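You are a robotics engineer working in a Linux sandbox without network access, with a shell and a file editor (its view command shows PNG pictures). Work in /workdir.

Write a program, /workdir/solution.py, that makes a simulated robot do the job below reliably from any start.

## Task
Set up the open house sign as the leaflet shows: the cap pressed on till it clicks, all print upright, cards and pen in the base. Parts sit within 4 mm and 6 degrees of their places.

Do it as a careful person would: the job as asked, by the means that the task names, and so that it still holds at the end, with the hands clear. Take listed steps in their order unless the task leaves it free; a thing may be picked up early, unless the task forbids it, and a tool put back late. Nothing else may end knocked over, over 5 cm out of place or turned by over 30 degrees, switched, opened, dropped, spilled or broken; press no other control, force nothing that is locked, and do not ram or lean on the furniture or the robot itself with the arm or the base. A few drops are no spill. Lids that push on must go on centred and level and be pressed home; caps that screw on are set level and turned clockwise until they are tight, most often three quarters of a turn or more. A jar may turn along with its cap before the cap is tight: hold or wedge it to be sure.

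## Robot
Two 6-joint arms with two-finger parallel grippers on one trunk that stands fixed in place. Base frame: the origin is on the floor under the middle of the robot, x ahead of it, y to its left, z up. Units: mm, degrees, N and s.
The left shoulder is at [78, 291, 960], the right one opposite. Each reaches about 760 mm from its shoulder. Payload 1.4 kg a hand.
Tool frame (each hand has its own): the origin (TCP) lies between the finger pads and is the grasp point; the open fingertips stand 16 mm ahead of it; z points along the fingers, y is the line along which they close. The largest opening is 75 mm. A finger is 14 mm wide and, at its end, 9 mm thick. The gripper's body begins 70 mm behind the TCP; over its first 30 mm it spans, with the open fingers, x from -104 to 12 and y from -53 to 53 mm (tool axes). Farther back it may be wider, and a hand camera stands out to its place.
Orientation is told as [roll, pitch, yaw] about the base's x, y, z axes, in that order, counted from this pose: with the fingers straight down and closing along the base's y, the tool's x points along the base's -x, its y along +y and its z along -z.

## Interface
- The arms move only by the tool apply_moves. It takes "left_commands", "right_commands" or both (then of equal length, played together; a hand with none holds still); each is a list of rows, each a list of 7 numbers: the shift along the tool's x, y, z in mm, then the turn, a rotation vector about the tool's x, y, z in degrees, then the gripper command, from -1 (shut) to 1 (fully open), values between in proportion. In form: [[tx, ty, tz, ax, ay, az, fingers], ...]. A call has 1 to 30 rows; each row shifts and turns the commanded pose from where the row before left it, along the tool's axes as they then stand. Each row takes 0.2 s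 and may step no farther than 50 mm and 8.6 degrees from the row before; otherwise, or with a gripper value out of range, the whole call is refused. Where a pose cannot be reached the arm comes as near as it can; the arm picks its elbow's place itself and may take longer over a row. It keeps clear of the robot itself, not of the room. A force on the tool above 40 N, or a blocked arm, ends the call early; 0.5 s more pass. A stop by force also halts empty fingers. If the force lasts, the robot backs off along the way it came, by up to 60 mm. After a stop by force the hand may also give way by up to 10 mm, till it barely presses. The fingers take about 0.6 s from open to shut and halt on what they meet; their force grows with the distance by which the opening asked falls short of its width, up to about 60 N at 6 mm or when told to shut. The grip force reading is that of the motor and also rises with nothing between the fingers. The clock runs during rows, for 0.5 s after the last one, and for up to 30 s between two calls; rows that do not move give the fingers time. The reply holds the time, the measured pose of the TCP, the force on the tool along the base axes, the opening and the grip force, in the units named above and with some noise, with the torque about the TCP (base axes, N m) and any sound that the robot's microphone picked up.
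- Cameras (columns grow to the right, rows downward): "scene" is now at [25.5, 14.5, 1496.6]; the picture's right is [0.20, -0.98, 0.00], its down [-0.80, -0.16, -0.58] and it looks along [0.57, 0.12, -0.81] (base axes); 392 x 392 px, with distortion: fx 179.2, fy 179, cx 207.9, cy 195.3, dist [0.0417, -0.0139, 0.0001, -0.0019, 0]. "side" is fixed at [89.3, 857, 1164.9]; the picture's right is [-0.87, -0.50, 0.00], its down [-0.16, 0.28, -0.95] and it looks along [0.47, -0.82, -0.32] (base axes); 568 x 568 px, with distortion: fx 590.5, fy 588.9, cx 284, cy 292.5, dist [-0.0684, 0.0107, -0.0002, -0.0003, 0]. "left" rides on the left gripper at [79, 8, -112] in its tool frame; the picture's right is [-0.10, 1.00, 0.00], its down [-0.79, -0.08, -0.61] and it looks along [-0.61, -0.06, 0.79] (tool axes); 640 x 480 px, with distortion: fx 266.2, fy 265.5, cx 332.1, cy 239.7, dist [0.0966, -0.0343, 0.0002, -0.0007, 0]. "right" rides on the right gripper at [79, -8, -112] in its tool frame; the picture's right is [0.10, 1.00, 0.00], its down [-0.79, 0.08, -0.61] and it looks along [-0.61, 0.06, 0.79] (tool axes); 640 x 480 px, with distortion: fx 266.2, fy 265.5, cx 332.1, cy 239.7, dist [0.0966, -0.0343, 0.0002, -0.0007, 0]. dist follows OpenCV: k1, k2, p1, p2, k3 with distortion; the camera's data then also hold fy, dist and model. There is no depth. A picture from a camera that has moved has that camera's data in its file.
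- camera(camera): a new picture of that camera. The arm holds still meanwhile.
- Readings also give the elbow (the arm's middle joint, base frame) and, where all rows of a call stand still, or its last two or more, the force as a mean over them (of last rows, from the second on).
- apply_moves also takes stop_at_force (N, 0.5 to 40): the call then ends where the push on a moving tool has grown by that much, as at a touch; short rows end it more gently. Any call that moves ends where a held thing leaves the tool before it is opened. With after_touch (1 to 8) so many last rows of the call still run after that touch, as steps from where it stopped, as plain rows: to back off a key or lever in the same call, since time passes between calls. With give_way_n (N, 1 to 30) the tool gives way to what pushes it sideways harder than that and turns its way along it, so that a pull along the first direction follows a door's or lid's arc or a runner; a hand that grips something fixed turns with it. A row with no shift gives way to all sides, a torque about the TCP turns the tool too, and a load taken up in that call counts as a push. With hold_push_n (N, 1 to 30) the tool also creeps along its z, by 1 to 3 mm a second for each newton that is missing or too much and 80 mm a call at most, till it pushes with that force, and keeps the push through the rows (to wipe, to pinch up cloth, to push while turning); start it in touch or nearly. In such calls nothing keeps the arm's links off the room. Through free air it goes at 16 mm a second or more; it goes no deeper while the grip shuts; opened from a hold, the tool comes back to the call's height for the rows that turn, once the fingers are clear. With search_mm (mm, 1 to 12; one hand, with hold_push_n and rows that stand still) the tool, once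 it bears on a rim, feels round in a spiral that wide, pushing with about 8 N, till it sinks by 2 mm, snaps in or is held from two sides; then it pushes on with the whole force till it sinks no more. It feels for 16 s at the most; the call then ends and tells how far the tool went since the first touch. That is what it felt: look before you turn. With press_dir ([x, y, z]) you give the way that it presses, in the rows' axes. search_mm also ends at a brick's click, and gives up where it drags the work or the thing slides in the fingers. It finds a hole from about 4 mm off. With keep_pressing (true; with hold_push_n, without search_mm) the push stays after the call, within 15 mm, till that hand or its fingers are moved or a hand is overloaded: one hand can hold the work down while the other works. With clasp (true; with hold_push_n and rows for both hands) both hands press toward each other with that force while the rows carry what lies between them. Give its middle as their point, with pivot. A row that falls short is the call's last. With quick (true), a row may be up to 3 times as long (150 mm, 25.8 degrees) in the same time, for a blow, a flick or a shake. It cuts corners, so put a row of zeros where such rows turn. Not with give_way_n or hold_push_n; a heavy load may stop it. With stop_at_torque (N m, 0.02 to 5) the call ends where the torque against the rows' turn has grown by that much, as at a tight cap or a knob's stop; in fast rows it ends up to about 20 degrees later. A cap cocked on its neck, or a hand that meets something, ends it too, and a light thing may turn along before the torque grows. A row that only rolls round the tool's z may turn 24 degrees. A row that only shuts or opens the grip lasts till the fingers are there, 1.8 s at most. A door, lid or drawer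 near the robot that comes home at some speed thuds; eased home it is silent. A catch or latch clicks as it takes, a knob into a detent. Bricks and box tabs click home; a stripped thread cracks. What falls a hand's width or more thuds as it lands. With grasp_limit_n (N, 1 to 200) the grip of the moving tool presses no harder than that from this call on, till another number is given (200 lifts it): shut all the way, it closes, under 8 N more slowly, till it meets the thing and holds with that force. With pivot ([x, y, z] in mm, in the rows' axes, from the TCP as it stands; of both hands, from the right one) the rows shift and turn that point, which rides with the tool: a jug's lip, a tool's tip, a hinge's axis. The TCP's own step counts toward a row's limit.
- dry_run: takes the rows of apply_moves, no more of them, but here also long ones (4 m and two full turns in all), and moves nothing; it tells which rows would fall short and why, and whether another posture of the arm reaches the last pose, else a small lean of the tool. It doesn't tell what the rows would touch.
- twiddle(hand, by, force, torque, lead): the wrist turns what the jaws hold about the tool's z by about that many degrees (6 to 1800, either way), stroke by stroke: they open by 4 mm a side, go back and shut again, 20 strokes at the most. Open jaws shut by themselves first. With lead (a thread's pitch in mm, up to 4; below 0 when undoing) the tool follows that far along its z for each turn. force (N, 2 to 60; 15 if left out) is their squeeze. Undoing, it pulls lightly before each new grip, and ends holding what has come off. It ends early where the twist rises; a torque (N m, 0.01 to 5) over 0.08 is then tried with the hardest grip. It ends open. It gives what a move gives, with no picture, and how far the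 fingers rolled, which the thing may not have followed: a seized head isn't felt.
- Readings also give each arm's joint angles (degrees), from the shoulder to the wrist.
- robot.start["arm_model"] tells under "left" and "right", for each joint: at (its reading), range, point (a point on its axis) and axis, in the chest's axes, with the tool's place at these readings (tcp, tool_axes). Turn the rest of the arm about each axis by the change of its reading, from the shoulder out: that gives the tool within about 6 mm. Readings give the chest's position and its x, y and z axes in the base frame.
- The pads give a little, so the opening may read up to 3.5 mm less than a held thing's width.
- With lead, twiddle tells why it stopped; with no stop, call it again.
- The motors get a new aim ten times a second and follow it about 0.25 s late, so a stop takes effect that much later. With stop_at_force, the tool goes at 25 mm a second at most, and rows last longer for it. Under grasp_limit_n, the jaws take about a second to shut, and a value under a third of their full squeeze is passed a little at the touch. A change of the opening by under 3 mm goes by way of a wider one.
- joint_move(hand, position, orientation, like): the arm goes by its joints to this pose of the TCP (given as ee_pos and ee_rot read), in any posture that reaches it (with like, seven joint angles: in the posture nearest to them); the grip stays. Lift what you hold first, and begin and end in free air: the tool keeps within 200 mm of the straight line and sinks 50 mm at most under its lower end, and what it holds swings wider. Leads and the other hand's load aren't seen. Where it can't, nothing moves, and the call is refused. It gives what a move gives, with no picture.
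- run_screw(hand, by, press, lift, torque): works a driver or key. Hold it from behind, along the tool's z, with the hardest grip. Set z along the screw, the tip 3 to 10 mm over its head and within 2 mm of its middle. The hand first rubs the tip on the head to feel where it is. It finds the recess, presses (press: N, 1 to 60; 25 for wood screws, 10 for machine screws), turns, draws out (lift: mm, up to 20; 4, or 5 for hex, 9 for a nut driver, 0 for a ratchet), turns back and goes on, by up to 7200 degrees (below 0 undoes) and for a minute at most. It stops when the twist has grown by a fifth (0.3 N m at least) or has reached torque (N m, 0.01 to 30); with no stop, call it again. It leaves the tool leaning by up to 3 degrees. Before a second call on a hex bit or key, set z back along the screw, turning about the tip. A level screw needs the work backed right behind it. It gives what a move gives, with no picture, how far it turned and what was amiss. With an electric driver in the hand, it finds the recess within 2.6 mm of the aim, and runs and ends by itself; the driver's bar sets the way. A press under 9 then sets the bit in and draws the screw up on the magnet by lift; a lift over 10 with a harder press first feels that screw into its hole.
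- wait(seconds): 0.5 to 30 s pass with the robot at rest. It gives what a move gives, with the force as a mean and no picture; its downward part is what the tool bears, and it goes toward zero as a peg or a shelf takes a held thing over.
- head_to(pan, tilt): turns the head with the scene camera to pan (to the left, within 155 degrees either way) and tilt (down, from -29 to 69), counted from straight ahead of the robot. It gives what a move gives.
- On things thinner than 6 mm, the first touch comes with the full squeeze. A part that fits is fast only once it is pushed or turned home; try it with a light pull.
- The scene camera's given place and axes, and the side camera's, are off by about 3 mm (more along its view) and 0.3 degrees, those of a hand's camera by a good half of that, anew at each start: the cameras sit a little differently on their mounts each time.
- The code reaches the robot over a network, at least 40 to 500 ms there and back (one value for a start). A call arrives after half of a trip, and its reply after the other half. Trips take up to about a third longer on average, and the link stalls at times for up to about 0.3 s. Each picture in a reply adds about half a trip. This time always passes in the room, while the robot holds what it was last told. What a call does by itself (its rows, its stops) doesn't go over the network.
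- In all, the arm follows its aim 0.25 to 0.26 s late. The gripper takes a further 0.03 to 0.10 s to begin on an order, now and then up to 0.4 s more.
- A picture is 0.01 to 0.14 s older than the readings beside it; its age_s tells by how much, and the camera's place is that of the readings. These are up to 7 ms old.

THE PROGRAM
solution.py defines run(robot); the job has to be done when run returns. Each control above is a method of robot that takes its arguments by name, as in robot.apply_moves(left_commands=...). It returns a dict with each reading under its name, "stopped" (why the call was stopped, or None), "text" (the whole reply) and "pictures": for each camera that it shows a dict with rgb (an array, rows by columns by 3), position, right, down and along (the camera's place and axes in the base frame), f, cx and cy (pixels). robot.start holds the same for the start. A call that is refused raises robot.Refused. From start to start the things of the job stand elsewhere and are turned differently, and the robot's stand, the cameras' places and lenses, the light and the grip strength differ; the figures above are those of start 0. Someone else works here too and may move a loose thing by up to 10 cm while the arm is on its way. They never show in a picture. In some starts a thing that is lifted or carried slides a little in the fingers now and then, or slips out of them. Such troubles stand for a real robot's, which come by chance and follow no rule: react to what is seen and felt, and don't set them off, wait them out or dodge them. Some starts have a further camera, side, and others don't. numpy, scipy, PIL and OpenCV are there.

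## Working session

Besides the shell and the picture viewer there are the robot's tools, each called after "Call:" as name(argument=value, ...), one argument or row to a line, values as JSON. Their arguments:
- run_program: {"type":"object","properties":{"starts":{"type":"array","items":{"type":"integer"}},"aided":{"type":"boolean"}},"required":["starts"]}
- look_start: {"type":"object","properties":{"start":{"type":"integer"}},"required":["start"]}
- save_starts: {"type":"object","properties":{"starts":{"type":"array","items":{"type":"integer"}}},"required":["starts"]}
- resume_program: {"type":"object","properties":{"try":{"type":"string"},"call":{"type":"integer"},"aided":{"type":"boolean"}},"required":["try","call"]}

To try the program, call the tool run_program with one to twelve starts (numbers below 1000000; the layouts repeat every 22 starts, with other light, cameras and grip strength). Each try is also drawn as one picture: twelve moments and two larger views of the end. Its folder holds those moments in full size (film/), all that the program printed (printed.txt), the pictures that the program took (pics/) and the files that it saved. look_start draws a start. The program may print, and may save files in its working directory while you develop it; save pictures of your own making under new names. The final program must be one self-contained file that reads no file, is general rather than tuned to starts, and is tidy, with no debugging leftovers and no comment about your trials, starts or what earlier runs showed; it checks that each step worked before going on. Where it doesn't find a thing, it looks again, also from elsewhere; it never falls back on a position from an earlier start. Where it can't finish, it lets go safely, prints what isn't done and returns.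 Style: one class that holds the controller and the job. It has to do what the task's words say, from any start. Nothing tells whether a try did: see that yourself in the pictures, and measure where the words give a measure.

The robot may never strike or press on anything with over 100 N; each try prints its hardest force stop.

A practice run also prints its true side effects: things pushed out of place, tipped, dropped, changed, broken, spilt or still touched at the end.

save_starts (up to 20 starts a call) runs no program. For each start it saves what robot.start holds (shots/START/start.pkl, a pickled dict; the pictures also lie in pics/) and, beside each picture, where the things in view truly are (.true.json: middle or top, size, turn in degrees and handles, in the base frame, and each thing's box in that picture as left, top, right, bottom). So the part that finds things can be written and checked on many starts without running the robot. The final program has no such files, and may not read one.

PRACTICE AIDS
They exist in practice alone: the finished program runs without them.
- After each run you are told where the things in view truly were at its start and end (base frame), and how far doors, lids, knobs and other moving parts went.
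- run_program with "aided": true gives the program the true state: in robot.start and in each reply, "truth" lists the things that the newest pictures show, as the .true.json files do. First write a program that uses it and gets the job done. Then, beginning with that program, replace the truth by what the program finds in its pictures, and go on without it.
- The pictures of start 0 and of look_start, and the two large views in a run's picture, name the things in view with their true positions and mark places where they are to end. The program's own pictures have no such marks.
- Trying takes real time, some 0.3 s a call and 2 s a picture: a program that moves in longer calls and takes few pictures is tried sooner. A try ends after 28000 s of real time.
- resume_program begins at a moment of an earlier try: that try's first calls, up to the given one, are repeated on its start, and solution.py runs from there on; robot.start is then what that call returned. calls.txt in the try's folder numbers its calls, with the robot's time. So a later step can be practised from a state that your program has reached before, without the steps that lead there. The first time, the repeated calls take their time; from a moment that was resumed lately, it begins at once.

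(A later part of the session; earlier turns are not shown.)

```bash
cd /workdir; cat src/f_plan.py
```

```text
    # ------------------------------------------------------------ planning

    def effort(self, hand, tools, openings, things):
        """What each series of tool poses costs; infinitely much if one is out of reach or touches something."""
        q, room = self.joints_for(hand, tools)
        room, cost = room.min(-1), np.full(tools.shape[:-3], np.inf)
        reached = np.flatnonzero(room > 3)
        for some in np.array_split(reached, len(reached) // 500 + 1) if len(reached) else []:
            some = np.unravel_index(some, cost.shape)
            centres, radii = arm_balls(chain(hand, q[some])[1])
            width = np.broadcast_to(openings, cost.shape)[some][:, None]
            gap = np.minimum(self.gap(*placed_balls(tools[some], width), things), self.gap(centres, radii + 8, things)).min(-1)
            swing = np.sin(np.radians(q[some][..., 4])).min(-1)
            cost[some] = np.where(gap > 1, 10 / room[some] + 4 / gap.clip(1) + .5 / swing, np.inf)
        return cost

    def handling(self, name, hand, poses, grips, way_out, things, among=True):
        """The cost of each grasp for a part at each pose that leaves or arrives along way_out."""
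        grasps = GRASPS[name]
        among = np.broadcast_to(among, len(grips))
        tools = poses[:, None] @ grips[among]
        series = np.stack([tools, tools @ shift(-40 * Z), shift(way_out) @ tools], -3)
        cost = np.full((len(poses), len(grips)), np.inf)
        cost[:, among] = self.effort(hand, series, grasps.opening[among], things)
        return cost

    def grips(self, name):
        """The part's grasps as poses of the tool; the one in use is given as it truly is."""
        grips = GRASPS[name].grip.copy()
        if name in self.held_by:
            grips[self.grasp] = inverse(self.pose[name])
        return grips

    def picking(self, name, things):
        """For each hand, the cost of picking the part up with each grasp."""
        grasps, others = GRASPS[name], {key: pose for key, pose in things.items() if key != name}
        return {hand: grasps.cost + self.handling(name, hand, things[name][None], grasps.reach, 45 * Z, others)[0]
                for hand in HANDS}

    def joining(self, name, things):
        """For each hand, the cost of putting the part in its place, by symmetric turn and grasp."""
        join, others = JOINS[name], {key: pose for key, pose in things.items() if key != name}
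        way_out = things[join.on][:3, :3] @ join.out * (join.depth + 20)
        return {hand: self.handling(name, hand, things[join.on] @ join.let_go @ join.turns, self.grips(name), way_out, others)
                for hand in HANDS}

    def mark_area(self):
        """The part of the table that is known to be usable: where the job's own things lie."""
        corners = np.vstack([carry(pose, SHAPES[name].corners) for name, pose in self.things('leaflet').items()])[:, :2]
        self.area = corners.min(0), corners.max(0)

    def free_places(self, name, rests, count, things, turns=(0, 360)):
        """Random poses on the table, among the job's parts, that keep clear of all things."""
        spots = self.rng.uniform(*self.area, (40 * count, 2))
        poses = shift(np.c_[spots, np.full(len(spots), TABLE)]) @ turn(Z, self.rng.uniform(*turns, len(spots)))
        poses = poses @ np.array(rests)[self.rng.integers(0, len(rests), len(spots))]
        points = carry(poses, SHAPES[name].points)
        free = ((points[..., :2] > self.area[0]) & (points[..., :2] < self.area[1])).all((1, 2))
        for other, pose in things.items():
            if other != name:
                free[free] = box_distance(carry(inverse(pose), points[free]), SHAPES[other].boxes).min(1) > 20
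        return poses[free][:count]

    def both_hold(self, name):
        """For each two grasps of a part, what it costs for both hands to hold it so at once."""
        grasps = GRASPS[name]
        centres, radii = placed_balls(self.grips(name), grasps.opening)
        gaps = np.array([(np.linalg.norm(own[:, None] - centres[:, None], axis=-1) - radii[:, None] - radii).min((1, 2))
                         for own in centres])
        return np.where(gaps > 5, 8 / gaps.clip(5), np.inf)

    def first_move(self, name, starts, ends):
        """The cheapest way from a start to an end, each a cost by hand and grasp.

        Returns the hand and grasp to start with and how that hand passes the part on: None if it goes
        straight to the end, else the pose of the part and the other hand's grasp, or None for the table.
        """
        grasps, grips, things = GRASPS[name], self.grips(name), self.things(name)
        worth, moves = dict(ends), {hand: [None] * len(grasps.grip) for hand in HANDS}
        for passes in range(4):
            hand = min(HANDS, key=lambda h: (starts[h] + worth[h]).min())
            grasp = (starts[hand] + worth[hand]).argmin()
            if np.isfinite(starts[hand][grasp] + worth[hand][grasp]):
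                return hand, grasp, moves[hand][grasp]
            if passes == 0:
                air = shift(self.rng.uniform((330, -170, 890), (560, 170, 1080), (500, 3)))
                air[:, :3, :3] = Rotation.random(len(air), random_state=self.rng).as_matrix()
                if name == 'panel':
                    air[:, :3, :3] = turn(Z, self.rng.uniform(0, 360, len(air)))[:, :3, :3]
                air = air @ shift(-SHAPES[name].centre)
                air = air[self.gap(carry(air, SHAPES[name].points), 0, things) > 40]
                table = self.free_places(name, RESTS[name][:1], 150 * (name in ('base', 'post', 'arm', 'cap')), things)
                both = self.both_hold(name)
            known = {h: np.isfinite(worth[h]) for h in HANDS}
            wanted = {h: np.isfinite(starts[h]) if passes == 0 else ~known[h] for h in HANDS}
            taking = {h: self.handling(name, h, air, grips, 0 * Z, things, known[h]) + worth[h] for h in HANDS}
            lifting = np.hstack([self.handling(name, h, table, grips, 45 * Z, things, known[h]) + worth[h]
                                 for h in HANDS]).min(1)
            for h in HANDS:
                giving = self.handling(name, h, air, grips, 0 * Z, things, wanted[h])
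                laying = self.handling(name, h, table, grips, 45 * Z, things, wanted[h]) + lifting[:, None]
                worth[h] = worth[h].copy()
                for g in np.flatnonzero(wanted[h] & ~known[h]):
                    total = giving[:, g, None] + taking[OTHER[h]] + both[g] + grasps.cost
                    at, other = np.unravel_index(total.argmin(), total.shape)
                    worth[h][g], moves[h][g] = total[at, other], (air[at], other)
                    if len(table) and laying[:, g].min() < worth[h][g]:
                        worth[h][g], moves[h][g] = laying[:, g].min(), (table[laying[:, g].argmin()], None)
        raise Setback('no way to bring it to its place')

    def outlook(self, base, bound=np.inf):
        """What the whole job would cost with the base at this pose."""
        things, total = dict(self.things(), base=base), 0
        for name, join in JOINS.items():
            picks, joins = self.picking(name, things), self.joining(name, things)
            direct = min((picks[hand] + joins[hand].min(0)).min() for hand in HANDS)
            passed_on = min(min(cost.min() for cost in picks.values()), 20) + min(cost.min() for cost in joins.values()) + 8
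            self.note_outlook(name, direct, passed_on)
            total += min(direct, passed_on)
            if total > bound:
                return np.inf
            things[name] = things[join.on] @ join.seat
        return total

    def better_place(self):
        """A place for the base that makes the job easier by more than the trouble of moving it, or None."""
        best, bound = None, np.inf if self.held_by else self.outlook(self.pose['base']) - 8
        for place in self.free_places('base', [UPRIGHT], 150, self.things(), (-165, -15)):
            cost = self.outlook(place, bound)
            if cost < bound:
                best, bound = place, cost
        return best

    def note_outlook(self, *a):
        pass
```

```bash
cd /workdir; cat src/g_work.py
```

```text
    # ------------------------------------------------------------ watching the work

    def lookouts(self, hand, point, offsets, others=None):
        """Of camera poses at these offsets from the point, those in free reach; the fingers leave the point in view."""
        count = len(offsets)
        ray = np.c_[self.rng.uniform((-.5, -.55), (.5, -.1), (count, 2)), np.ones(count)]
        lenses = frame(point + offsets, -offsets, self.rng.normal(size=(count, 3))) @ inverse(frame(0 * Z, ray, X))
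        q, room = self.joints_for(hand, lenses @ inverse(self.cameras[hand]['mount']))
        usable = np.flatnonzero(room > 5)[:700]
        usable = usable[self.clearance(hand, q[usable], others) > 28]
        return lenses[usable], q[usable], abs(q[usable] - self.q[hand]) @ SWEEP

    def go_to_one(self, hand, goals):
        """Goes to the first of these joint angles to which there is a free way. Returns whether there was one."""
        way = next(filter(None, (self.route(hand, q) for q in goals)), [])
        with contextlib.suppress(Setback):
            for via in way:
                self.glide(hand, via)
        return bool(way)

    def overlook(self, hand, point, slant):
        """Takes this hand to where it looks down on a point of the table, from so far beside it. Returns whether it did."""
        offsets = slant + self.rng.normal(size=(12000, 3)) * (70, 70, 45) + 350 * Z
        lenses, q, way = self.lookouts(hand, point, offsets)
        local = carry(inverse(lenses), point)
        cost = (np.linalg.norm(lenses[:, :3, 3] - point - slant - 350 * Z, axis=1) + way / 3
                + 300 * np.linalg.norm(local[:, :2] / local[:, 2:] - (0, -.35), axis=1) + 100 * lenses[:, :3, 1] @ unit(slant))
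        return self.go_to_one(hand, q[np.argsort(cost)[:4]])

    def watch(self, hand, name, other, point, others):
        """Takes this free hand to where it best sees how two things lie to each other, clear of the other arm at others."""
        picture, self.opening[hand] = self.cameras[hand], OPEN
        offsets = unit(self.rng.normal(size=(6000, 3))) * np.exp(self.rng.uniform(4.8, 6.1, (6000, 1)))
        offsets[:, 2] = abs(offsets[:, 2])
        lenses, q, way = self.lookouts(hand, point, offsets, others)
        distance = np.linalg.norm(lenses[:, :3, 3] - point, axis=1)
        firmness, found = np.linalg.inv(self.doubt(name, other, point) + 1e-9 * np.eye(6)), []
        for i in np.argsort(distance + .7 * way + self.rng.uniform(0, 160, len(way)))[:60]:
            noise = 0
            for each in (name, other):
                pose, blinds = self.where(each), self.blinds(each, **{hand: lenses[i] @ inverse(picture['mount'])})
                samples = edge_samples(picture, lenses[i], SHAPES[each], pose, blinds)
                slope = np.einsum('ni,nik->nk', samples.normal, samples.slope) @ adjoint(inverse(pose) @ shift(point))
                noise = noise + np.linalg.inv(slope.T * trust(samples) @ slope + np.diag(spread(30, 30) ** -2))
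            found.append((self.vagueness(name, np.linalg.inv(firmness + np.linalg.inv(noise))) * (1 + way[i] / 1000), i))
        self.go_to_one(hand, [q[i] for _, i in sorted(found)[:4]])

    def may_have_slid(self, name, share=1.):
        hand = self.held_by[name]
        angles = (5, 8, 5) if name == 'panel' else (.7, 5, .7)
        self.loosen([name], self.tool(hand) @ shift(8 * Z), spread((3, .2, 3), angles) * share)

    def may_have_moved(self, name, share=1.):
        if name in self.held_by:
            self.may_have_slid(name, share)
        elif name in self.sign:
            self.loosen(self.sign, self.middle('base'), spread((2, 2, .1), (.05, .05, 1)) * share)
            self.may_have_rocked(share)
        else:
            self.loosen([name], self.middle(name), spread((4, 4, .2), (.2, .2, 2)) * share)

    def may_have_rocked(self, share=1.):
        """Each part of the sign has some play in its join, and takes along those that it bears."""
        for name in self.sign[1:]:
            borne = [each for each in self.sign if name in lineage(each)]
            about = self.where(name) @ shift(JOINS[name].mouth + 12 * Z * (name != 'panel'))
            self.loosen(borne, about, spread(.2, JOINS[name].play) * share)

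    # ------------------------------------------------------------ handling

    def grips_it(self, hand, name, grasp):
        """Whether the fingers' opening is that of this grasp."""
        return self.width[hand] > .5 and -4.5 < self.width[hand] - GRASPS[name].width[grasp] < 2.5

    def confirm(self, name, *cameras):
        """Makes sure by sight of where a part is; if it has shifted, it is sought round there."""
        for share in (0, 3):
            self.may_have_moved(name, share)
            qualities = [self.look(camera, name)['quality'][name] for camera in cameras]
            if max(qualities) > GOOD_FIT or max(qualities) == 0:
                return
        raise Setback('it is not where it was')

    def take(self, name, hand, grasp):
        """Grips a part that lies somewhere or is in the other hand, and frees it."""
        grasps, giver = GRASPS[name], self.held_by.get(name)

        def goal(back):
            return self.where(name) @ (grasps.grip if giver else grasps.reach)[grasp] @ shift(-back * Z)

        self.opening[hand] = grasps.opening[grasp]
        self.travel(hand, self.joints_for(hand, goal(40), True)[0])
        self.may_have_moved(name)
        for back in (20, 0):
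            self.confirm(name, *filter(None, (hand, giver)))
            self.slide(hand, goal(back), 5)
        self.look(hand, name)
        self.settle(hand, goal(0), 12 * Z, (goal(0), spread(2, 5)), -goal(0)[:3, 2])
        seen = twist_of(inverse(goal(0)) @ self.tool(hand))
        self.grip(hand, 0)
        if not self.grips_it(hand, name, grasp):
            self.grip(hand, grasps.opening[grasp])
            self.slide(hand, goal(40))
            raise Setback('the grip missed')
        if giver:
            self.grip(giver, grasps.opening[self.grasp])
        self.grasp = grasp
        self.put(name, inverse(grasps.grip[grasp] @ motion(seen * (1, 0, 1, 0, 1, 0))), spread(.5, 1), hand)
        self.may_have_slid(name, .6)
        if giver:
            self.slide(giver, self.tool(giver) @ shift(-40 * Z))
        else:
            self.slide(hand, shift(45 * Z) @ self.tool(hand), 5)
        self.confirm(name, hand)

    def release(self, name, pose, sigma):
        """Opens the fingers and draws them back; the part stays at the pose."""
        hand = self.held_by[name]
        self.grip(hand, GRASPS[name].opening[self.grasp])
        self.put(name, pose, sigma)
        self.slide(hand, self.tool(hand) @ shift(-40 * Z), 5)

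    def carry_to(self, name, pose):
        hand = self.held_by[name]
        self.travel(hand, self.joints_for(hand, pose @ inverse(self.pose[name]), True)[0])
        self.may_have_slid(name)
        self.confirm(name, hand)

    def lay(self, name, pose):
        """Sets the held part down on the table."""
        hand = self.held_by[name]
        self.carry_to(name, shift(45 * Z) @ pose)
        for height in (12, -3):
            self.slide(hand, shift(height * Z) @ pose @ inverse(self.pose[name]), 4, learn=False)
        self.release(name, level(name, self.where(name), pose), spread((3, 3, .2), (.05, .05, 2)))
        self.look(hand, name)

    def offset(self, name, pose):
        """Where the part's mouth is, seen from this pose of it in its join: along the way out, and across it."""
        join = JOINS[name]
        miss = carry(inverse(self.where(join.on)) @ self.where(name), join.mouth) - carry(pose, join.mouth)
        return miss @ join.out, miss - (miss @ join.out) * join.out

    def insert(self, name):
        """Brings the held part over its place, aligns it by sight and pushes it home."""
        hand, join = self.held_by[name], JOINS[name]
        helper = OTHER[hand]
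        self.relabel(name, inverse(join.turns[self.joining(name, self.things())[hand][:, self.grasp].argmin()]))

        def pose_at(out):
            return self.where(join.on) @ shift(join.out * out) @ join.let_go

        def tool_at(out):
            return pose_at(out) @ inverse(self.pose[name])

        self.may_have_moved(join.on)
        self.carry_to(name, pose_at(join.depth + 20))
        way = self.joints_for(hand, np.array([tool_at(join.depth + 20), tool_at(0), tool_at(0) @ shift(-40 * Z)]))[0]
        for _ in range(3):
            point = carry(pose_at(join.depth), join.mouth)
            self.watch(helper, name, join.on, point, list(way))
            self.look(helper, join.on, name)
            doubt = self.vagueness(name, self.doubt(name, join.on, point))
            if doubt < 2.5:
                self.slide(hand, tool_at(join.depth + 7), 5)
            if doubt < .65:
                break
        if doubt > 2.5:
            raise Setback('its place is not to be seen')
        for _ in range(4):
            for _ in range(3):
                self.look(hand, join.on, name)
                self.look(helper, join.on, name)
                target = self.target(name, join.depth + 3)
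                if np.linalg.norm(self.miss(hand, *target[:3])[0]) < 1.2:
                    break
                self.settle(hand, *target)
            self.push_home(name)
            self.may_have_moved(join.on, .5)
            self.may_have_slid(name, .5)
            self.look(hand, join.on, name)
            self.look(helper, join.on, name)
            along, across = self.offset(name, join.let_go)
            if self.clicked or along < join.enough and np.linalg.norm(across) < 3.5:
                break
            self.slide(hand, tool_at(join.depth + 7), 4, learn=False)
            self.may_have_moved(join.on, .5)
        else:
            self.slide(hand, tool_at(join.depth + 25), 5)
            raise Setback('it does not go in')
        self.release(name, self.where(join.on) @ join.seat, spread(1.5, 1.5))
        self.sign.append(name)
        self.may_have_rocked()
        if not any([self.sees(camera, name) for camera in (hand, helper)]):
            self.check(name)

    def check(self, name):
        """Makes sure that a part of the sign sits in its place."""
        if not self.shows(name):
            raise Setback('it is not in its place')

    def target(self, name, out):
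        """What nudge needs to bring the held part to so far out from where it is let go."""
        join = JOINS[name]
        parent = self.where(join.on)
        return (parent @ shift(join.out * out) @ join.let_go @ inverse(self.pose[name]), carry(self.pose[name], join.mouth),
                (parent, join.tolerance), parent[:3, :3] @ join.out)

    def push_home(self, name):
        """Goes in step by step; where the part sticks, pushes harder and shakes it."""
        hand, join = self.held_by[name], JOINS[name]
        force, along, self.clicked = -1, self.offset(name, join.let_go)[0], False
        while force <= join.push:
            goal, mouth, tolerance, out = self.target(name, max(along - 7, -2))
            if force <= 0:
                self.nudge(hand, goal, mouth, tolerance, out)
            else:
                angles = np.arange(20) * np.pi / 4
                circle = np.c_[np.cos(angles), np.sin(angles)] * np.sin(angles / 5)[:, None] * 1.5
                shaken = self.joints_for(hand, shift(circle @ frame(0 * Z, out, X)[:3, :2].T) @ goal, True)[0]
                torque = -force * out @ jacobian(hand, self.q[hand], carry(self.tool(hand), mouth))[:3] / 1000
                self.drive(hand, np.vstack([self.line(hand, goal, 2), shaken]), learn=False,
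                           extra=np.degrees(torque / STIFFNESS))
            self.note_push(name, force)
            before, along = along, self.offset(name, join.let_go)[0]
            if self.clicked or along < 1 and name != 'cap':
                break
            force = -1 if before - along > 3 else force + (1 if force < 0 else 2)

    def note_push(self, name, force):
        pass

    def bring(self, name, place=None):
        """Takes a part to its place in the sign, or to a place on the table, by as many grasps as it takes."""
        for _ in range(8):
            holder, things = self.held_by.get(name), self.things(name)
            if place is None:
                ends = {hand: cost.min(0) for hand, cost in self.joining(name, things).items()}
            else:
                ends = {hand: self.handling(name, hand, place[None], self.grips(name), 45 * Z, things)[0] for hand in HANDS}
            if holder:
                starts = {hand: np.full(len(ends[hand]), np.inf) for hand in HANDS}
                starts[holder][self.grasp] = 0
            else:
                starts = self.picking(name, self.things())
            hand, grasp, move = self.first_move(name, starts, ends)
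            if not holder:
                self.take(name, hand, grasp)
            elif move is None:
                return self.insert(name) if place is None else self.lay(name, place)
            elif move[1] is None:
                self.lay(name, move[0])
            else:
                self.carry_to(name, move[0])
                self.take(name, OTHER[hand], move[1])
        raise Setback('too many grasps')
```

```bash
cd /workdir; cat src/h_run.py; cat dev/dbg.py
```

```text
    # ------------------------------------------------------------ finding things

    def survey(self):
        """Pictures of the whole table from above, by each free hand in turn."""
        pictures = []
        for hand, spots in (('left', ((360, 180), (560, 180), (560, 450), (360, 480))),
                            ('right', ((360, -170), (560, -130), (540, 110), (370, 110)))):
            if not self.load_of(hand):
                self.park(OTHER[hand])
                for x, y in spots:
                    if self.overlook(hand, np.array([x, y, TABLE]), -X * (x - 120) / 2):
                        pictures.append(self.look(hand))
        return pictures

    def look_over(self, point, hands):
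        """A picture of the table round a point, from a new side, by the first of the hands that gets there."""
        for hand in hands:
            if not self.load_of(hand):
                if np.linalg.norm(self.tool(OTHER[hand])[:2, 3] - point[:2]) < 280:
                    self.park(OTHER[hand])
                slant = unit(SHOULDER[hand] * (1, 1, 0) - point * (1, 1, 0)) * 150
                if self.overlook(hand, np.r_[point[:2], TABLE], carry(turn(Z, self.rng.uniform(-60, 60)), slant)):
                    return [self.look(hand)]
        return []

    def find(self, name, pictures, rests):
        """Searches for a thing, and adds pictures from elsewhere till one match stands out."""
        for attempt in range(7):
            if pictures:
                self.prepare(pictures, name, *STANDS.get(name, ())[:1])
                match, rival = self.search(name, pictures, rests)
                if match.score > max(FOUND * (1.4 - .2 * min(attempt, 3)), 1.4 * rival.score):
                    return self.accept(name, match, pictures)
            if not pictures or attempt == 3:
                pictures += self.survey()
            else:
                point = carry((match, rival)[attempt % 4 == 1].pose, SHAPES[name].centre)
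                pictures += self.look_over(point, HANDS[::1 if (point[1] > 0) == (attempt % 4 != 2) else -1])
        raise Setback('the %s is not to be found' % name)

    def find_everything(self):
        """Ties the cameras together by the base, then finds the other things."""
        self.pose.clear()
        self.start_filter()
        self.read(self.robot.head_to(pan=12, tilt=52))
        pictures = self.survey()
        for hand in HANDS:
            for _ in range(4):
                if self.calibrate(hand, [picture for picture in pictures if picture['camera'] == hand]):
                    break
                pictures += self.look_over(self.pose['base'][:3, 3] if self.pose else np.array([480., 140, 0]), [hand])
            else:
                raise Setback('the base is not to be found')
        for hand in HANDS:
            self.park(hand)
        pictures.append(self.look('scene'))
        for name in list(AS_LAID_OUT)[1:]:
            self.find(name, pictures, RESTS.get(name, [AS_LAID_OUT[name]])[:1])
        self.prepare(pictures)
        self.mark_area()
        self.keep_out = SURROUNDINGS
        self.clutter = [(low, high) for low, high in clutter_boxes(pictures) if ((low + high)[:2] / 2 > self.area[0]).all()]

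    def forget(self, name):
        """Gives up what is known of a thing and of those that it bears."""
        for each in list(self.pose):
            if each == name or each in self.sign and name in lineage(each):
                self.pose.pop(each)
                self.held_by.pop(each, None)
        self.sign = [each for each in self.sign if each in self.pose or each == 'base']

    def find_again(self, name, pictures):
        """Searches for a part that is gone; the sign goes along with its base."""
        borne = {each: inverse(self.pose[name]) @ self.pose[each] for each in self.sign[1:]} if name == 'base' else {}
        self.forget(name)
        self.find(name, pictures, RESTS[name])
        for each, pose in borne.items():
            self.put(each, self.pose[name] @ pose, spread(2, 1))
            self.sign.append(each)

    def shows(self, name):
        """Goes to look at a part from near by. Returns whether it is where it is thought to be."""
        point = carry(self.where(name), SHAPES[name].centre)
        for hand in sorted(HANDS, key=lambda hand: np.linalg.norm(self.tool(hand)[:3, 3] - point)) * 2:
            self.may_have_moved(name, .5)
            if not self.load_of(hand):
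                self.watch(hand, name, 'base' if name != 'base' else 'leaflet', point, None)
            if self.sees(hand, name):
                return True
        return False

    def take_stock(self):
        """After a setback: sees what the hands still hold, and finds whatever is no longer where it was."""
        for name, hand in list(self.held_by.items()):
            if not self.grips_it(hand, name, self.grasp):
                self.forget(name)
        for hand in HANDS:
            if not self.load_of(hand):
                self.withdraw(hand)
        mishaps = self.mishaps[self.at_hand]
        for name in list(self.held_by):
            if mishaps % 3 == 0 or not self.shows(name):
                self.set_aside(name)
        if mishaps % 2 and all(name in self.pose for name in GRASPS) and self.shows('base') and self.shows(self.at_hand):
            return
        pictures = self.survey()
        for name in GRASPS:
            best = max([picture['quality'].get(name, 0) for picture in pictures] + [0])
            if name not in self.pose or best <= GOOD_FIT and (best or name == self.at_hand) and not self.shows(name):
                self.find_again(name, pictures)

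    # ------------------------------------------------------------ the job

    def withdraw(self, hand):
        """Opens the hand a little and draws it back, if it is close to something."""
        self.grip(hand, min(self.width[hand] + 12, OPEN))
        tools = np.array([self.tool(hand), self.tool(hand) @ shift(-35 * Z), shift(35 * Z) @ self.tool(hand)])
        q, room = self.joints_for(hand, tools)
        gaps = np.where(room > 0, self.clearance(hand, q), -np.inf)
        if gaps[0] < 15 and gaps.argmax():
            self.slide(hand, tools[gaps.argmax()], 5)

    def set_aside(self, name):
        """Lays a held part on a free spot of the table: in one of its rests, or else as it is held."""
        hand, things = self.held_by[name], self.things(name)
        as_held = lying(name, shift(-self.where(name)[:3, 3]) @ self.where(name))
        for rests in (RESTS[name][name in STANDS:], [as_held]):
            places = self.free_places(name, rests, 300, things)
            cost = self.handling(name, hand, places, self.grips(name), 45 * Z, things,
                                 np.arange(len(self.grips(name))) == self.grasp)[:, self.grasp]
            if np.isfinite(cost).any():
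                return self.lay(name, places[cost.argmin()])

    def work(self):
        """Does what is still to do."""
        if self.area is None:
            self.find_everything()
        if self.sign == ['base'] and self.held_by.keys() <= {'base'}:
            self.at_hand, place = 'base', self.better_place()
            if place is not None:
                self.bring('base', place)
        for name in JOINS:
            if name not in self.sign:
                self.at_hand = name
                self.bring(name)
        for name in JOINS:
            self.at_hand = name
            self.check(name)
        self.at_hand = None

    def run(self):
        for hand in HANDS:
            self.take_over(hand)
        for attempt in range(16):
            try:
                if attempt and self.area is not None:
                    self.take_stock()
                self.work()
                break
            except (Setback, self.robot.Refused) as setback:
                print('Setback with the %s: %s.' % (self.at_hand, setback))
                self.note_setback(setback)
                self.mishaps[self.at_hand] += 1
        self.finish()

    def note_setback(self, setback):
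        pass

    def finish(self):
        """Lets go of everything, takes the hands aside and tells what is not done."""
        for hand in HANDS:
            with contextlib.suppress(Setback, self.robot.Refused):
                if self.load_of(hand):
                    self.set_aside(self.load_of(hand))
                self.withdraw(hand)
                self.park(hand)
        missing = [name for name in JOINS if name not in self.sign or name == self.at_hand]
        print('Not in place: %s.' % ', '.join(missing) if missing else 'The sign is set up.')


def run(robot):
    SignSetter(robot).run()
import sys,pickle,time,os
sys.path.insert(0,'/workdir/dev')
from core import *
import core
np.set_printoptions(precision=1,suppress=True,linewidth=200)
NAMES={'sign base':('base',[0,0,19]),'sign post':('post',[0,0,127.5]),'sign arm':('arm',[82.5,-6,23]),'post cap':('cap',[0,0,18]),'sign panel':('panel',[0,0,69]),'open house strip':('strip',[0,0,21]),'business card pack':('cards',[0,0,25.5]),'pen':('pen',[0,0,67])}
def yaw(M): return np.degrees(np.arctan2(M[1,0],M[0,0]))
def overlay(s,p,lens=None,sc=1):
    im=cv2.resize(p['rgb'][...,::-1],None,fx=sc,fy=sc,interpolation=cv2.INTER_CUBIC).copy()
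    lens=s.lens(p) if lens is None else lens
    for n,M in s.things().items():
        if not len(SHAPES[n].edges): continue
        e=edge_samples(p,lens,SHAPES[n],M,s.blinds(n))
        if not len(e.pixels): continue
        o,c=edge_offsets(p,e,1.5)
        for u,g in zip(e.pixels,(c>0)&(abs(o)<.7)):
            x,y=np.rint((u+.5)*sc-.5).astype(int); im[y,x]=(0,255,0) if g else (255,0,255)
            if sc>1: im[y:y+2,x:x+2]=im[y,x]
    return im[::-1,::-1] if p['camera']!='scene' else im
class Link:
    def __init__(s,r,log): s.r=r;s.n=0;s.log=log;s.start=r.start;s.Refused=getattr(r,'Refused',Exception);s.truth={};s.t=0;s.take(r.start)
    def take(s,x):
        for t in x.get('truth') or []:
            if t['name'] in NAMES: s.truth[NAMES[t['name']][0]]=dict(t,n=s.n)
        s.t=x.get('time_s',s.t)
    def __getattr__(s,k):
        f=getattr(s.r,k)
        def g(**kw):
            s.n+=1;x=f(**kw);s.take(x)
            odd=[l for l in x['text'].split('\n') if 'allow a turn' not in l and not l.split(':')[0].startswith(('left_','right_','time_s','chest','head pan','truth')) and l.strip()] if k!='camera' else []
            if odd or x.get('stopped'): s.log('REPLY',k,x.get('stopped'),[l[:200] for l in odd[:3]],x.get('heard'))
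            return x
        return g
class Debug(SignSetter):
    def __init__(s,robot):
        s.file=open('log.txt','w');s.t0=time.time();s.cpu=time.process_time();os.makedirs('ov',exist_ok=True);s.robot=None
        super().__init__(Link(robot,s.log))
    def log(s,*a):
        print('[%d]'%(s.robot.n if s.robot else 0),*a,file=s.file,flush=True)
    def snapshot(s): return {k:v for k,v in s.__dict__.items() if k not in('robot','file','t0','cpu','before','cameras')}|{'cameras':{c:{k:(v if k!='rgb' else np.broadcast_to(np.uint8(0),v.shape)[...,:0]) for k,v in p.items() if k not in('light','colour','distance','maps','known','burnt','solids')} for c,p in s.cameras.items()}}
    def save(s,tag): pickle.dump(s.snapshot(),open('state_%s_%d.pkl'%(tag,s.robot.n),'wb'));s.log('SAVED',tag)
    def load(s,path): s.__dict__.update(pickle.load(open(path,'rb')));s.robot.n=int(path[:-4].split('_')[-1])
    def retrail(s): s.trail={hand: np.array([[0, -.2, -.2, 0, 0, 0]] * 2) for hand in HANDS}
    def versus(s,n):
        t=s.robot.truth.get(n)
        if not t or n not in s.pose or t['n']<s.robot.n: return ''
        c=[v[1] for v in NAMES.values() if v[0]==n][0];M=s.where(n)
        return str(carry(M,c)-t['centre'])
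    def true_rel(s,n):
        T=s.robot.truth
        if n not in T or 'base' not in T: return ''
        B=true_pose(T['base'])[1];c=[v[1] for v in NAMES.values() if v[0]==n][0];M=np.eye(4);k=n
        while k!='base': M=JOINS[k].seat@M;k=JOINS[k].on
        return 'TRUE %s yaw %d tilt %s'%(carry(inverse(B),T[n]['centre'])-carry(M,c),T[n]['yaw']-T['base']['yaw'],T[n]['tilt'])
    def snap(s,camera):
        s.before=pickle.dumps(s.snapshot_light());p=super().snap(camera)
        pickle.dump((s.before,{k:v for k,v in p.items() if k not in('light','colour','distance','rgb','burnt')}),open('ov/%03d.pkl'%s.robot.n,'wb'))
        cv2.imwrite('ov/%03d_raw.png'%s.robot.n,p['rgb'][...,::-1]);return p
    def snapshot_light(s): return {k:v for k,v in s.snapshot().items() if k not in('before','reply')}
    def look(s,camera,*last):
        p=super().look(camera,*last)
        s.log('look',camera,' '.join('%s %.2f%s'%(n,q,s.versus(n)) for n,q in p['quality'].items() if n in last),'~',' '.join('%s %.2f'%(n[:3],q) for n,q in p['quality'].items() if q and n not in last))
        if len(last)==2 and last[1] in s.held_by:
            j=JOINS[last[1]];a,c=s.offset(last[1],j.let_go);s.log('   offset %.1f'%a,c,np.degrees(twist_of(inverse(s.where(j.on)@j.let_go)@s.where(last[1]))[3:]),'doubt %.2f'%s.vagueness(last[1],s.doubt(last[1],j.on,carry(s.where(last[1]),j.mouth))))
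        return p
    def note_find(s,name,c):
        s.log('find',name,' '.join('%.2f(%d,%d,%d)'%(x.score,*carry(x.pose,SHAPES[name].centre)[:2],yaw(x.pose)) for x in sorted(c,key=lambda x:-x.score)[:8]))
    def settle(s,hand,goal,point,tol,away):
        n=s.robot.n;super().settle(hand,goal,point,tol,away)
        if s.robot.n>n: s.log('settle',hand,s.robot.n-n,'miss',s.miss(hand,goal,point,tol)[0])
    def note_push(s,name,force):
        h=s.held_by[name];j=JOINS[name];a,c=s.offset(name,j.let_go)
        s.log('push',name,'F',force,'along %.1f'%a,c,np.degrees(twist_of(inverse(s.where(j.on)@j.let_go)@s.where(name))[3:]),'lag',s.lag(h))
    def take(s,name,hand,grasp):
        s.log('TAKE',name,hand,grasp);super().take(name,hand,grasp)
        s.log('in hand',twist_of(inverse(GRASPS[name].grip[grasp])@inverse(s.pose[name]))/spread(1,1),'width',s.width[hand],'lag',s.lag(hand));s.save('took_'+name)
    def lay(s,name,pose):
        s.log('LAY',name,pose[:3,3],round(yaw(pose)));super().lay(name,pose)
    def insert(s,name):
        s.log('INSERT',name);super().insert(name);j=JOINS[name]
        s.log('inserted',name,s.true_rel(name),twist_of(inverse(s.where(j.on)@j.seat)@s.where(name))/spread(1,1))
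    def watch(s,hand,name,other,point,others):
        super().watch(hand,name,other,point,others);s.log('watch',hand,'from',(s.tool(hand)@s.cameras[hand]['mount'])[:3,3]-point,'doubt %.2f'%s.vagueness(name,s.doubt(name,other,point)))
    def grip(s,hand,opening):
        super().grip(hand,opening);s.log('grip',hand,opening,'->',s.width[hand],s.reply[hand+'_grasp_force'])
    def note_setback(s,e):
        import traceback
        s.log('SETBACK',s.at_hand,e,[f.name for f in traceback.extract_tb(e.__traceback__)][1:]);s.save('setback')
    def note_track(s,n,Q): s.log('tracked',n,' '.join('%.2f'%q for q in Q))
    def find_everything(s):
        super().find_everything();s.log('FOUND',*[n[:3]+s.versus_any(n) for n in GRASPS],np.array(s.clutter).round().tolist());s.save('found')
    def versus_any(s,n):
        t=s.robot.truth.get(n)
        return str((carry(s.where(n),[v[1] for v in NAMES.values() if v[0]==n][0])-t['centre']).round()) if t else ''
    def better_place(s):
        p=super().better_place();s.log('PLACE',s.where('base')[:2,3],round(yaw(s.where('base'))),'%.0f'%s.outlook(s.where('base')),*((p[:2,3],round(yaw(p)),'%.0f'%s.outlook(p)) if p is not None else ()));return p
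    def bring(s,name,place=None):
        super().bring(name,place);s.log('DONE',name,'real %.0f sim %.0f'%(time.time()-s.t0,s.robot.t));s.save('done_'+name)
    def check(s,name):
        super().check(name);j=JOINS[name];s.log('CHECK',name,s.true_rel(name),twist_of(inverse(s.where(j.on)@j.seat)@s.where(name))/spread(1,1))
    def end(s): s.log('END real %.0f cpu %.0f sim %.0f'%(time.time()-s.t0,time.process_time()-s.cpu,s.robot.t))
def true_pose(t):
    n,c=NAMES[t['name']];M=turn(Z,float(t['yaw']))@AS_LAID_OUT[n]
    return n,shift(np.r_[(t['centre']-carry(M,c))[:2],TABLE])@M
def place_by_truth(s,truth):
    for t in truth:
        if t['name'] in NAMES:
            n,M=true_pose(t)
            s.put(n,M,spread((8,8,.8),(1.5,1.5,2)) if n in STANDS else spread((8,8,.2),(.05,.05,2)))
            if n in STANDS: s.pose[STANDS[n][0]]=M@STANDS[n][1]
def go_on(s):
    keep=s.take_over;left=[2]
    def skip(hand):
        if left[0]: left[0]-=1
        else: keep(hand)
    s.take_over=skip;s.run()
Debug.go_on=go_on
_snap=Debug.snapshot
Debug.snapshot=lambda s:{k:v for k,v in _snap(s).items() if k!='take_over'}
```

```bash
cd /workdir; ls tools runs | head -80; cat tools/s.sh tools/l.sh tools/st.py tools/crop.py tools/ov.py tools/res.sh; nproc; free -g
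```

```text
runs:
003_start15
004_start15
005_start15
006_start18
006_start9
007_start10
008_start10
009_start0
010_start0
011_start0
012_start0
013_start0
013_start1
013_start14
013_start2
013_start5
013_start9
014_start1
015_start1
016_start1
017_start1
017_start12
017_start4
018_start12
019_start1
020_start14
020_start2
021_start14
022_start100
022_start101
022_start102
022_start103
022_start104
022_start105
022_start106
022_start107
022_start108
022_start109
022_start110
022_start111
023_start8
024_start8

tools:
ba.py
ba2.py
bloom.py
build.sh
cal.py
col.py
col2.py
col3.py
crop.py
data.py
dia.py
ed.py
fall.sh
fnd.py
fr.py
fr2.py
l.sh
land.py
lay.py
leaf.py
m.py
maps.py
mont.py
ov.py
plan2.py
plan3.py
plan_all.py
qual.py
rect.py
res.sh
s.sh
st.py
t1.py
t2.py
t3.py
#!/bin/sh
# short summary of runs
for r in "$@"; do echo "== $r"; grep -a "FOUND\|PLACE\|TAKE\|LAY\|SETBACK\|inserted\|CHECK\|REPLY\|END\|Error\|File \|DONE" /workdir/runs/$r/log.txt | grep -v "heard: snap" | cut -c1-210 | tail -${N:-60}; done
#!/bin/sh
# l.sh run [pattern to drop]
grep -v "find \|SAVED\|^ *\^\|^ *~" /workdir/runs/$1/log.txt | sed 's/ ~.*//' | grep -v "look [a-z]* *$" | grep -v "${2:-zzzz}" | cut -c1-170
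import os; os.environ['OMP_NUM_THREADS']='1'
import sys,glob;sys.path.insert(0,'/workdir/dev')
from dbg import *
START=pickle.load(open('/workdir/shots/0/start.pkl','rb'))
def at(run,n):
    """state before picture n, with the picture"""
    s=SignSetter(Record(start=START));cams=s.cameras
    b,p=pickle.load(open('/workdir/runs/%s/ov/%03d.pkl'%(run,n),'rb'));s.__dict__.update(pickle.loads(b))
    p['rgb']=cv2.imread('/workdir/runs/%s/ov/%03d_raw.png'%(run,n))[...,::-1].copy();return s,develop(p)
def state(run,n):
    s=SignSetter(Record(start=START));s.__dict__.update(pickle.load(open(glob.glob('/workdir/runs/%s/state_*_%d.pkl'%(run,n))[0],'rb')));return s
import sys;sys.path.insert(0,'/workdir/tools')
from st import *
# crop.py run part half_px cols calls... : zoomed crops round a part with the model's edges
run,name,half,cols=sys.argv[1],sys.argv[2],int(sys.argv[3]),int(sys.argv[4]);t=[];S=1280//cols
for n in map(int,sys.argv[5:]):
    s,p=at(run,n);q=s.track(p,name);pt=carry(s.where(name),JOINS[name].mouth*.5+SHAPES[name].centre*.5 if name in JOINS else SHAPES[name].centre)
    u=project(p,s.lens(p),pt);sc=S/(2*half);A=np.array([[sc,0,S/2-u[0]*sc],[0,sc,S/2-u[1]*sc]])
    im=cv2.warpAffine(np.uint8(255*(p['rgb'][...,::-1]/255)**.7),A,(S,S),flags=cv2.INTER_CUBIC)
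    for k,M in s.things().items():
        if not len(SHAPES[k].edges): continue
        e=edge_samples(p,s.lens(p),SHAPES[k],M,s.blinds(k))
        if not len(e.pixels): continue
        o,c=edge_offsets(p,e,1.5)
        for v,g in zip(e.pixels@A[:,:2].T+A[:,2],(c>0)&(abs(o)<.7)): cv2.circle(im,tuple(np.rint(v).astype(int).tolist()),1,(0,255,0) if g else (255,0,255),-1)
    im=np.ascontiguousarray(im[::-1,::-1]) if p['camera']!='scene' else im
    cv2.putText(im,'%d %s %.2f'%(n,p['camera'],q),(4,18),0,.6,(0,255,255),2);t.append(im)
while len(t)%cols: t.append(t[0]*0)
cv2.imwrite('/workdir/view/a.png',np.vstack([np.hstack(t[i:i+cols]) for i in range(0,len(t),cols)]))
import sys;sys.path.insert(0,'/workdir/tools')
from st import *
# ov.py run cols calls... : whole pictures with the model's edges
run,cols=sys.argv[1],int(sys.argv[2]);t=[];W=1280//cols
for n in map(int,sys.argv[3:]):
    s,p=at(run,n)
    for k in GRASPS:
        if k in s.pose: s.track(p,k)
    im=cv2.resize(np.ascontiguousarray(overlay(s,p,sc=2 if cols==1 else 1)),(W,W*3//4),interpolation=cv2.INTER_AREA);cv2.putText(im,'%d %s'%(n,p['camera']),(4,18),0,.6,(0,255,255),2);t.append(im)
while len(t)%cols: t.append(t[0]*0)
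cv2.imwrite('/workdir/view/a.png',np.vstack([np.hstack(t[i:i+cols]) for i in range(0,len(t),cols)]))
#!/bin/sh
# res.sh run statefile : solution.py that resumes from a saved state
cat > /workdir/solution.py <<EOT
import os; os.environ['OMP_NUM_THREADS']='1'
import sys,traceback; sys.path.insert(0,'/workdir/dev')
from dbg import *
def run(robot):
    s=Debug(robot)
    try:
        s.load('/workdir/runs/$1/$2'); ${3:-s.go_on()}
    except Exception: s.log(traceback.format_exc())
    finally: s.end()
EOT
2
               total        used        free      shared  buff/cache   available
Mem:               3           0           3           0           0           3
Swap:              0           0           0
```

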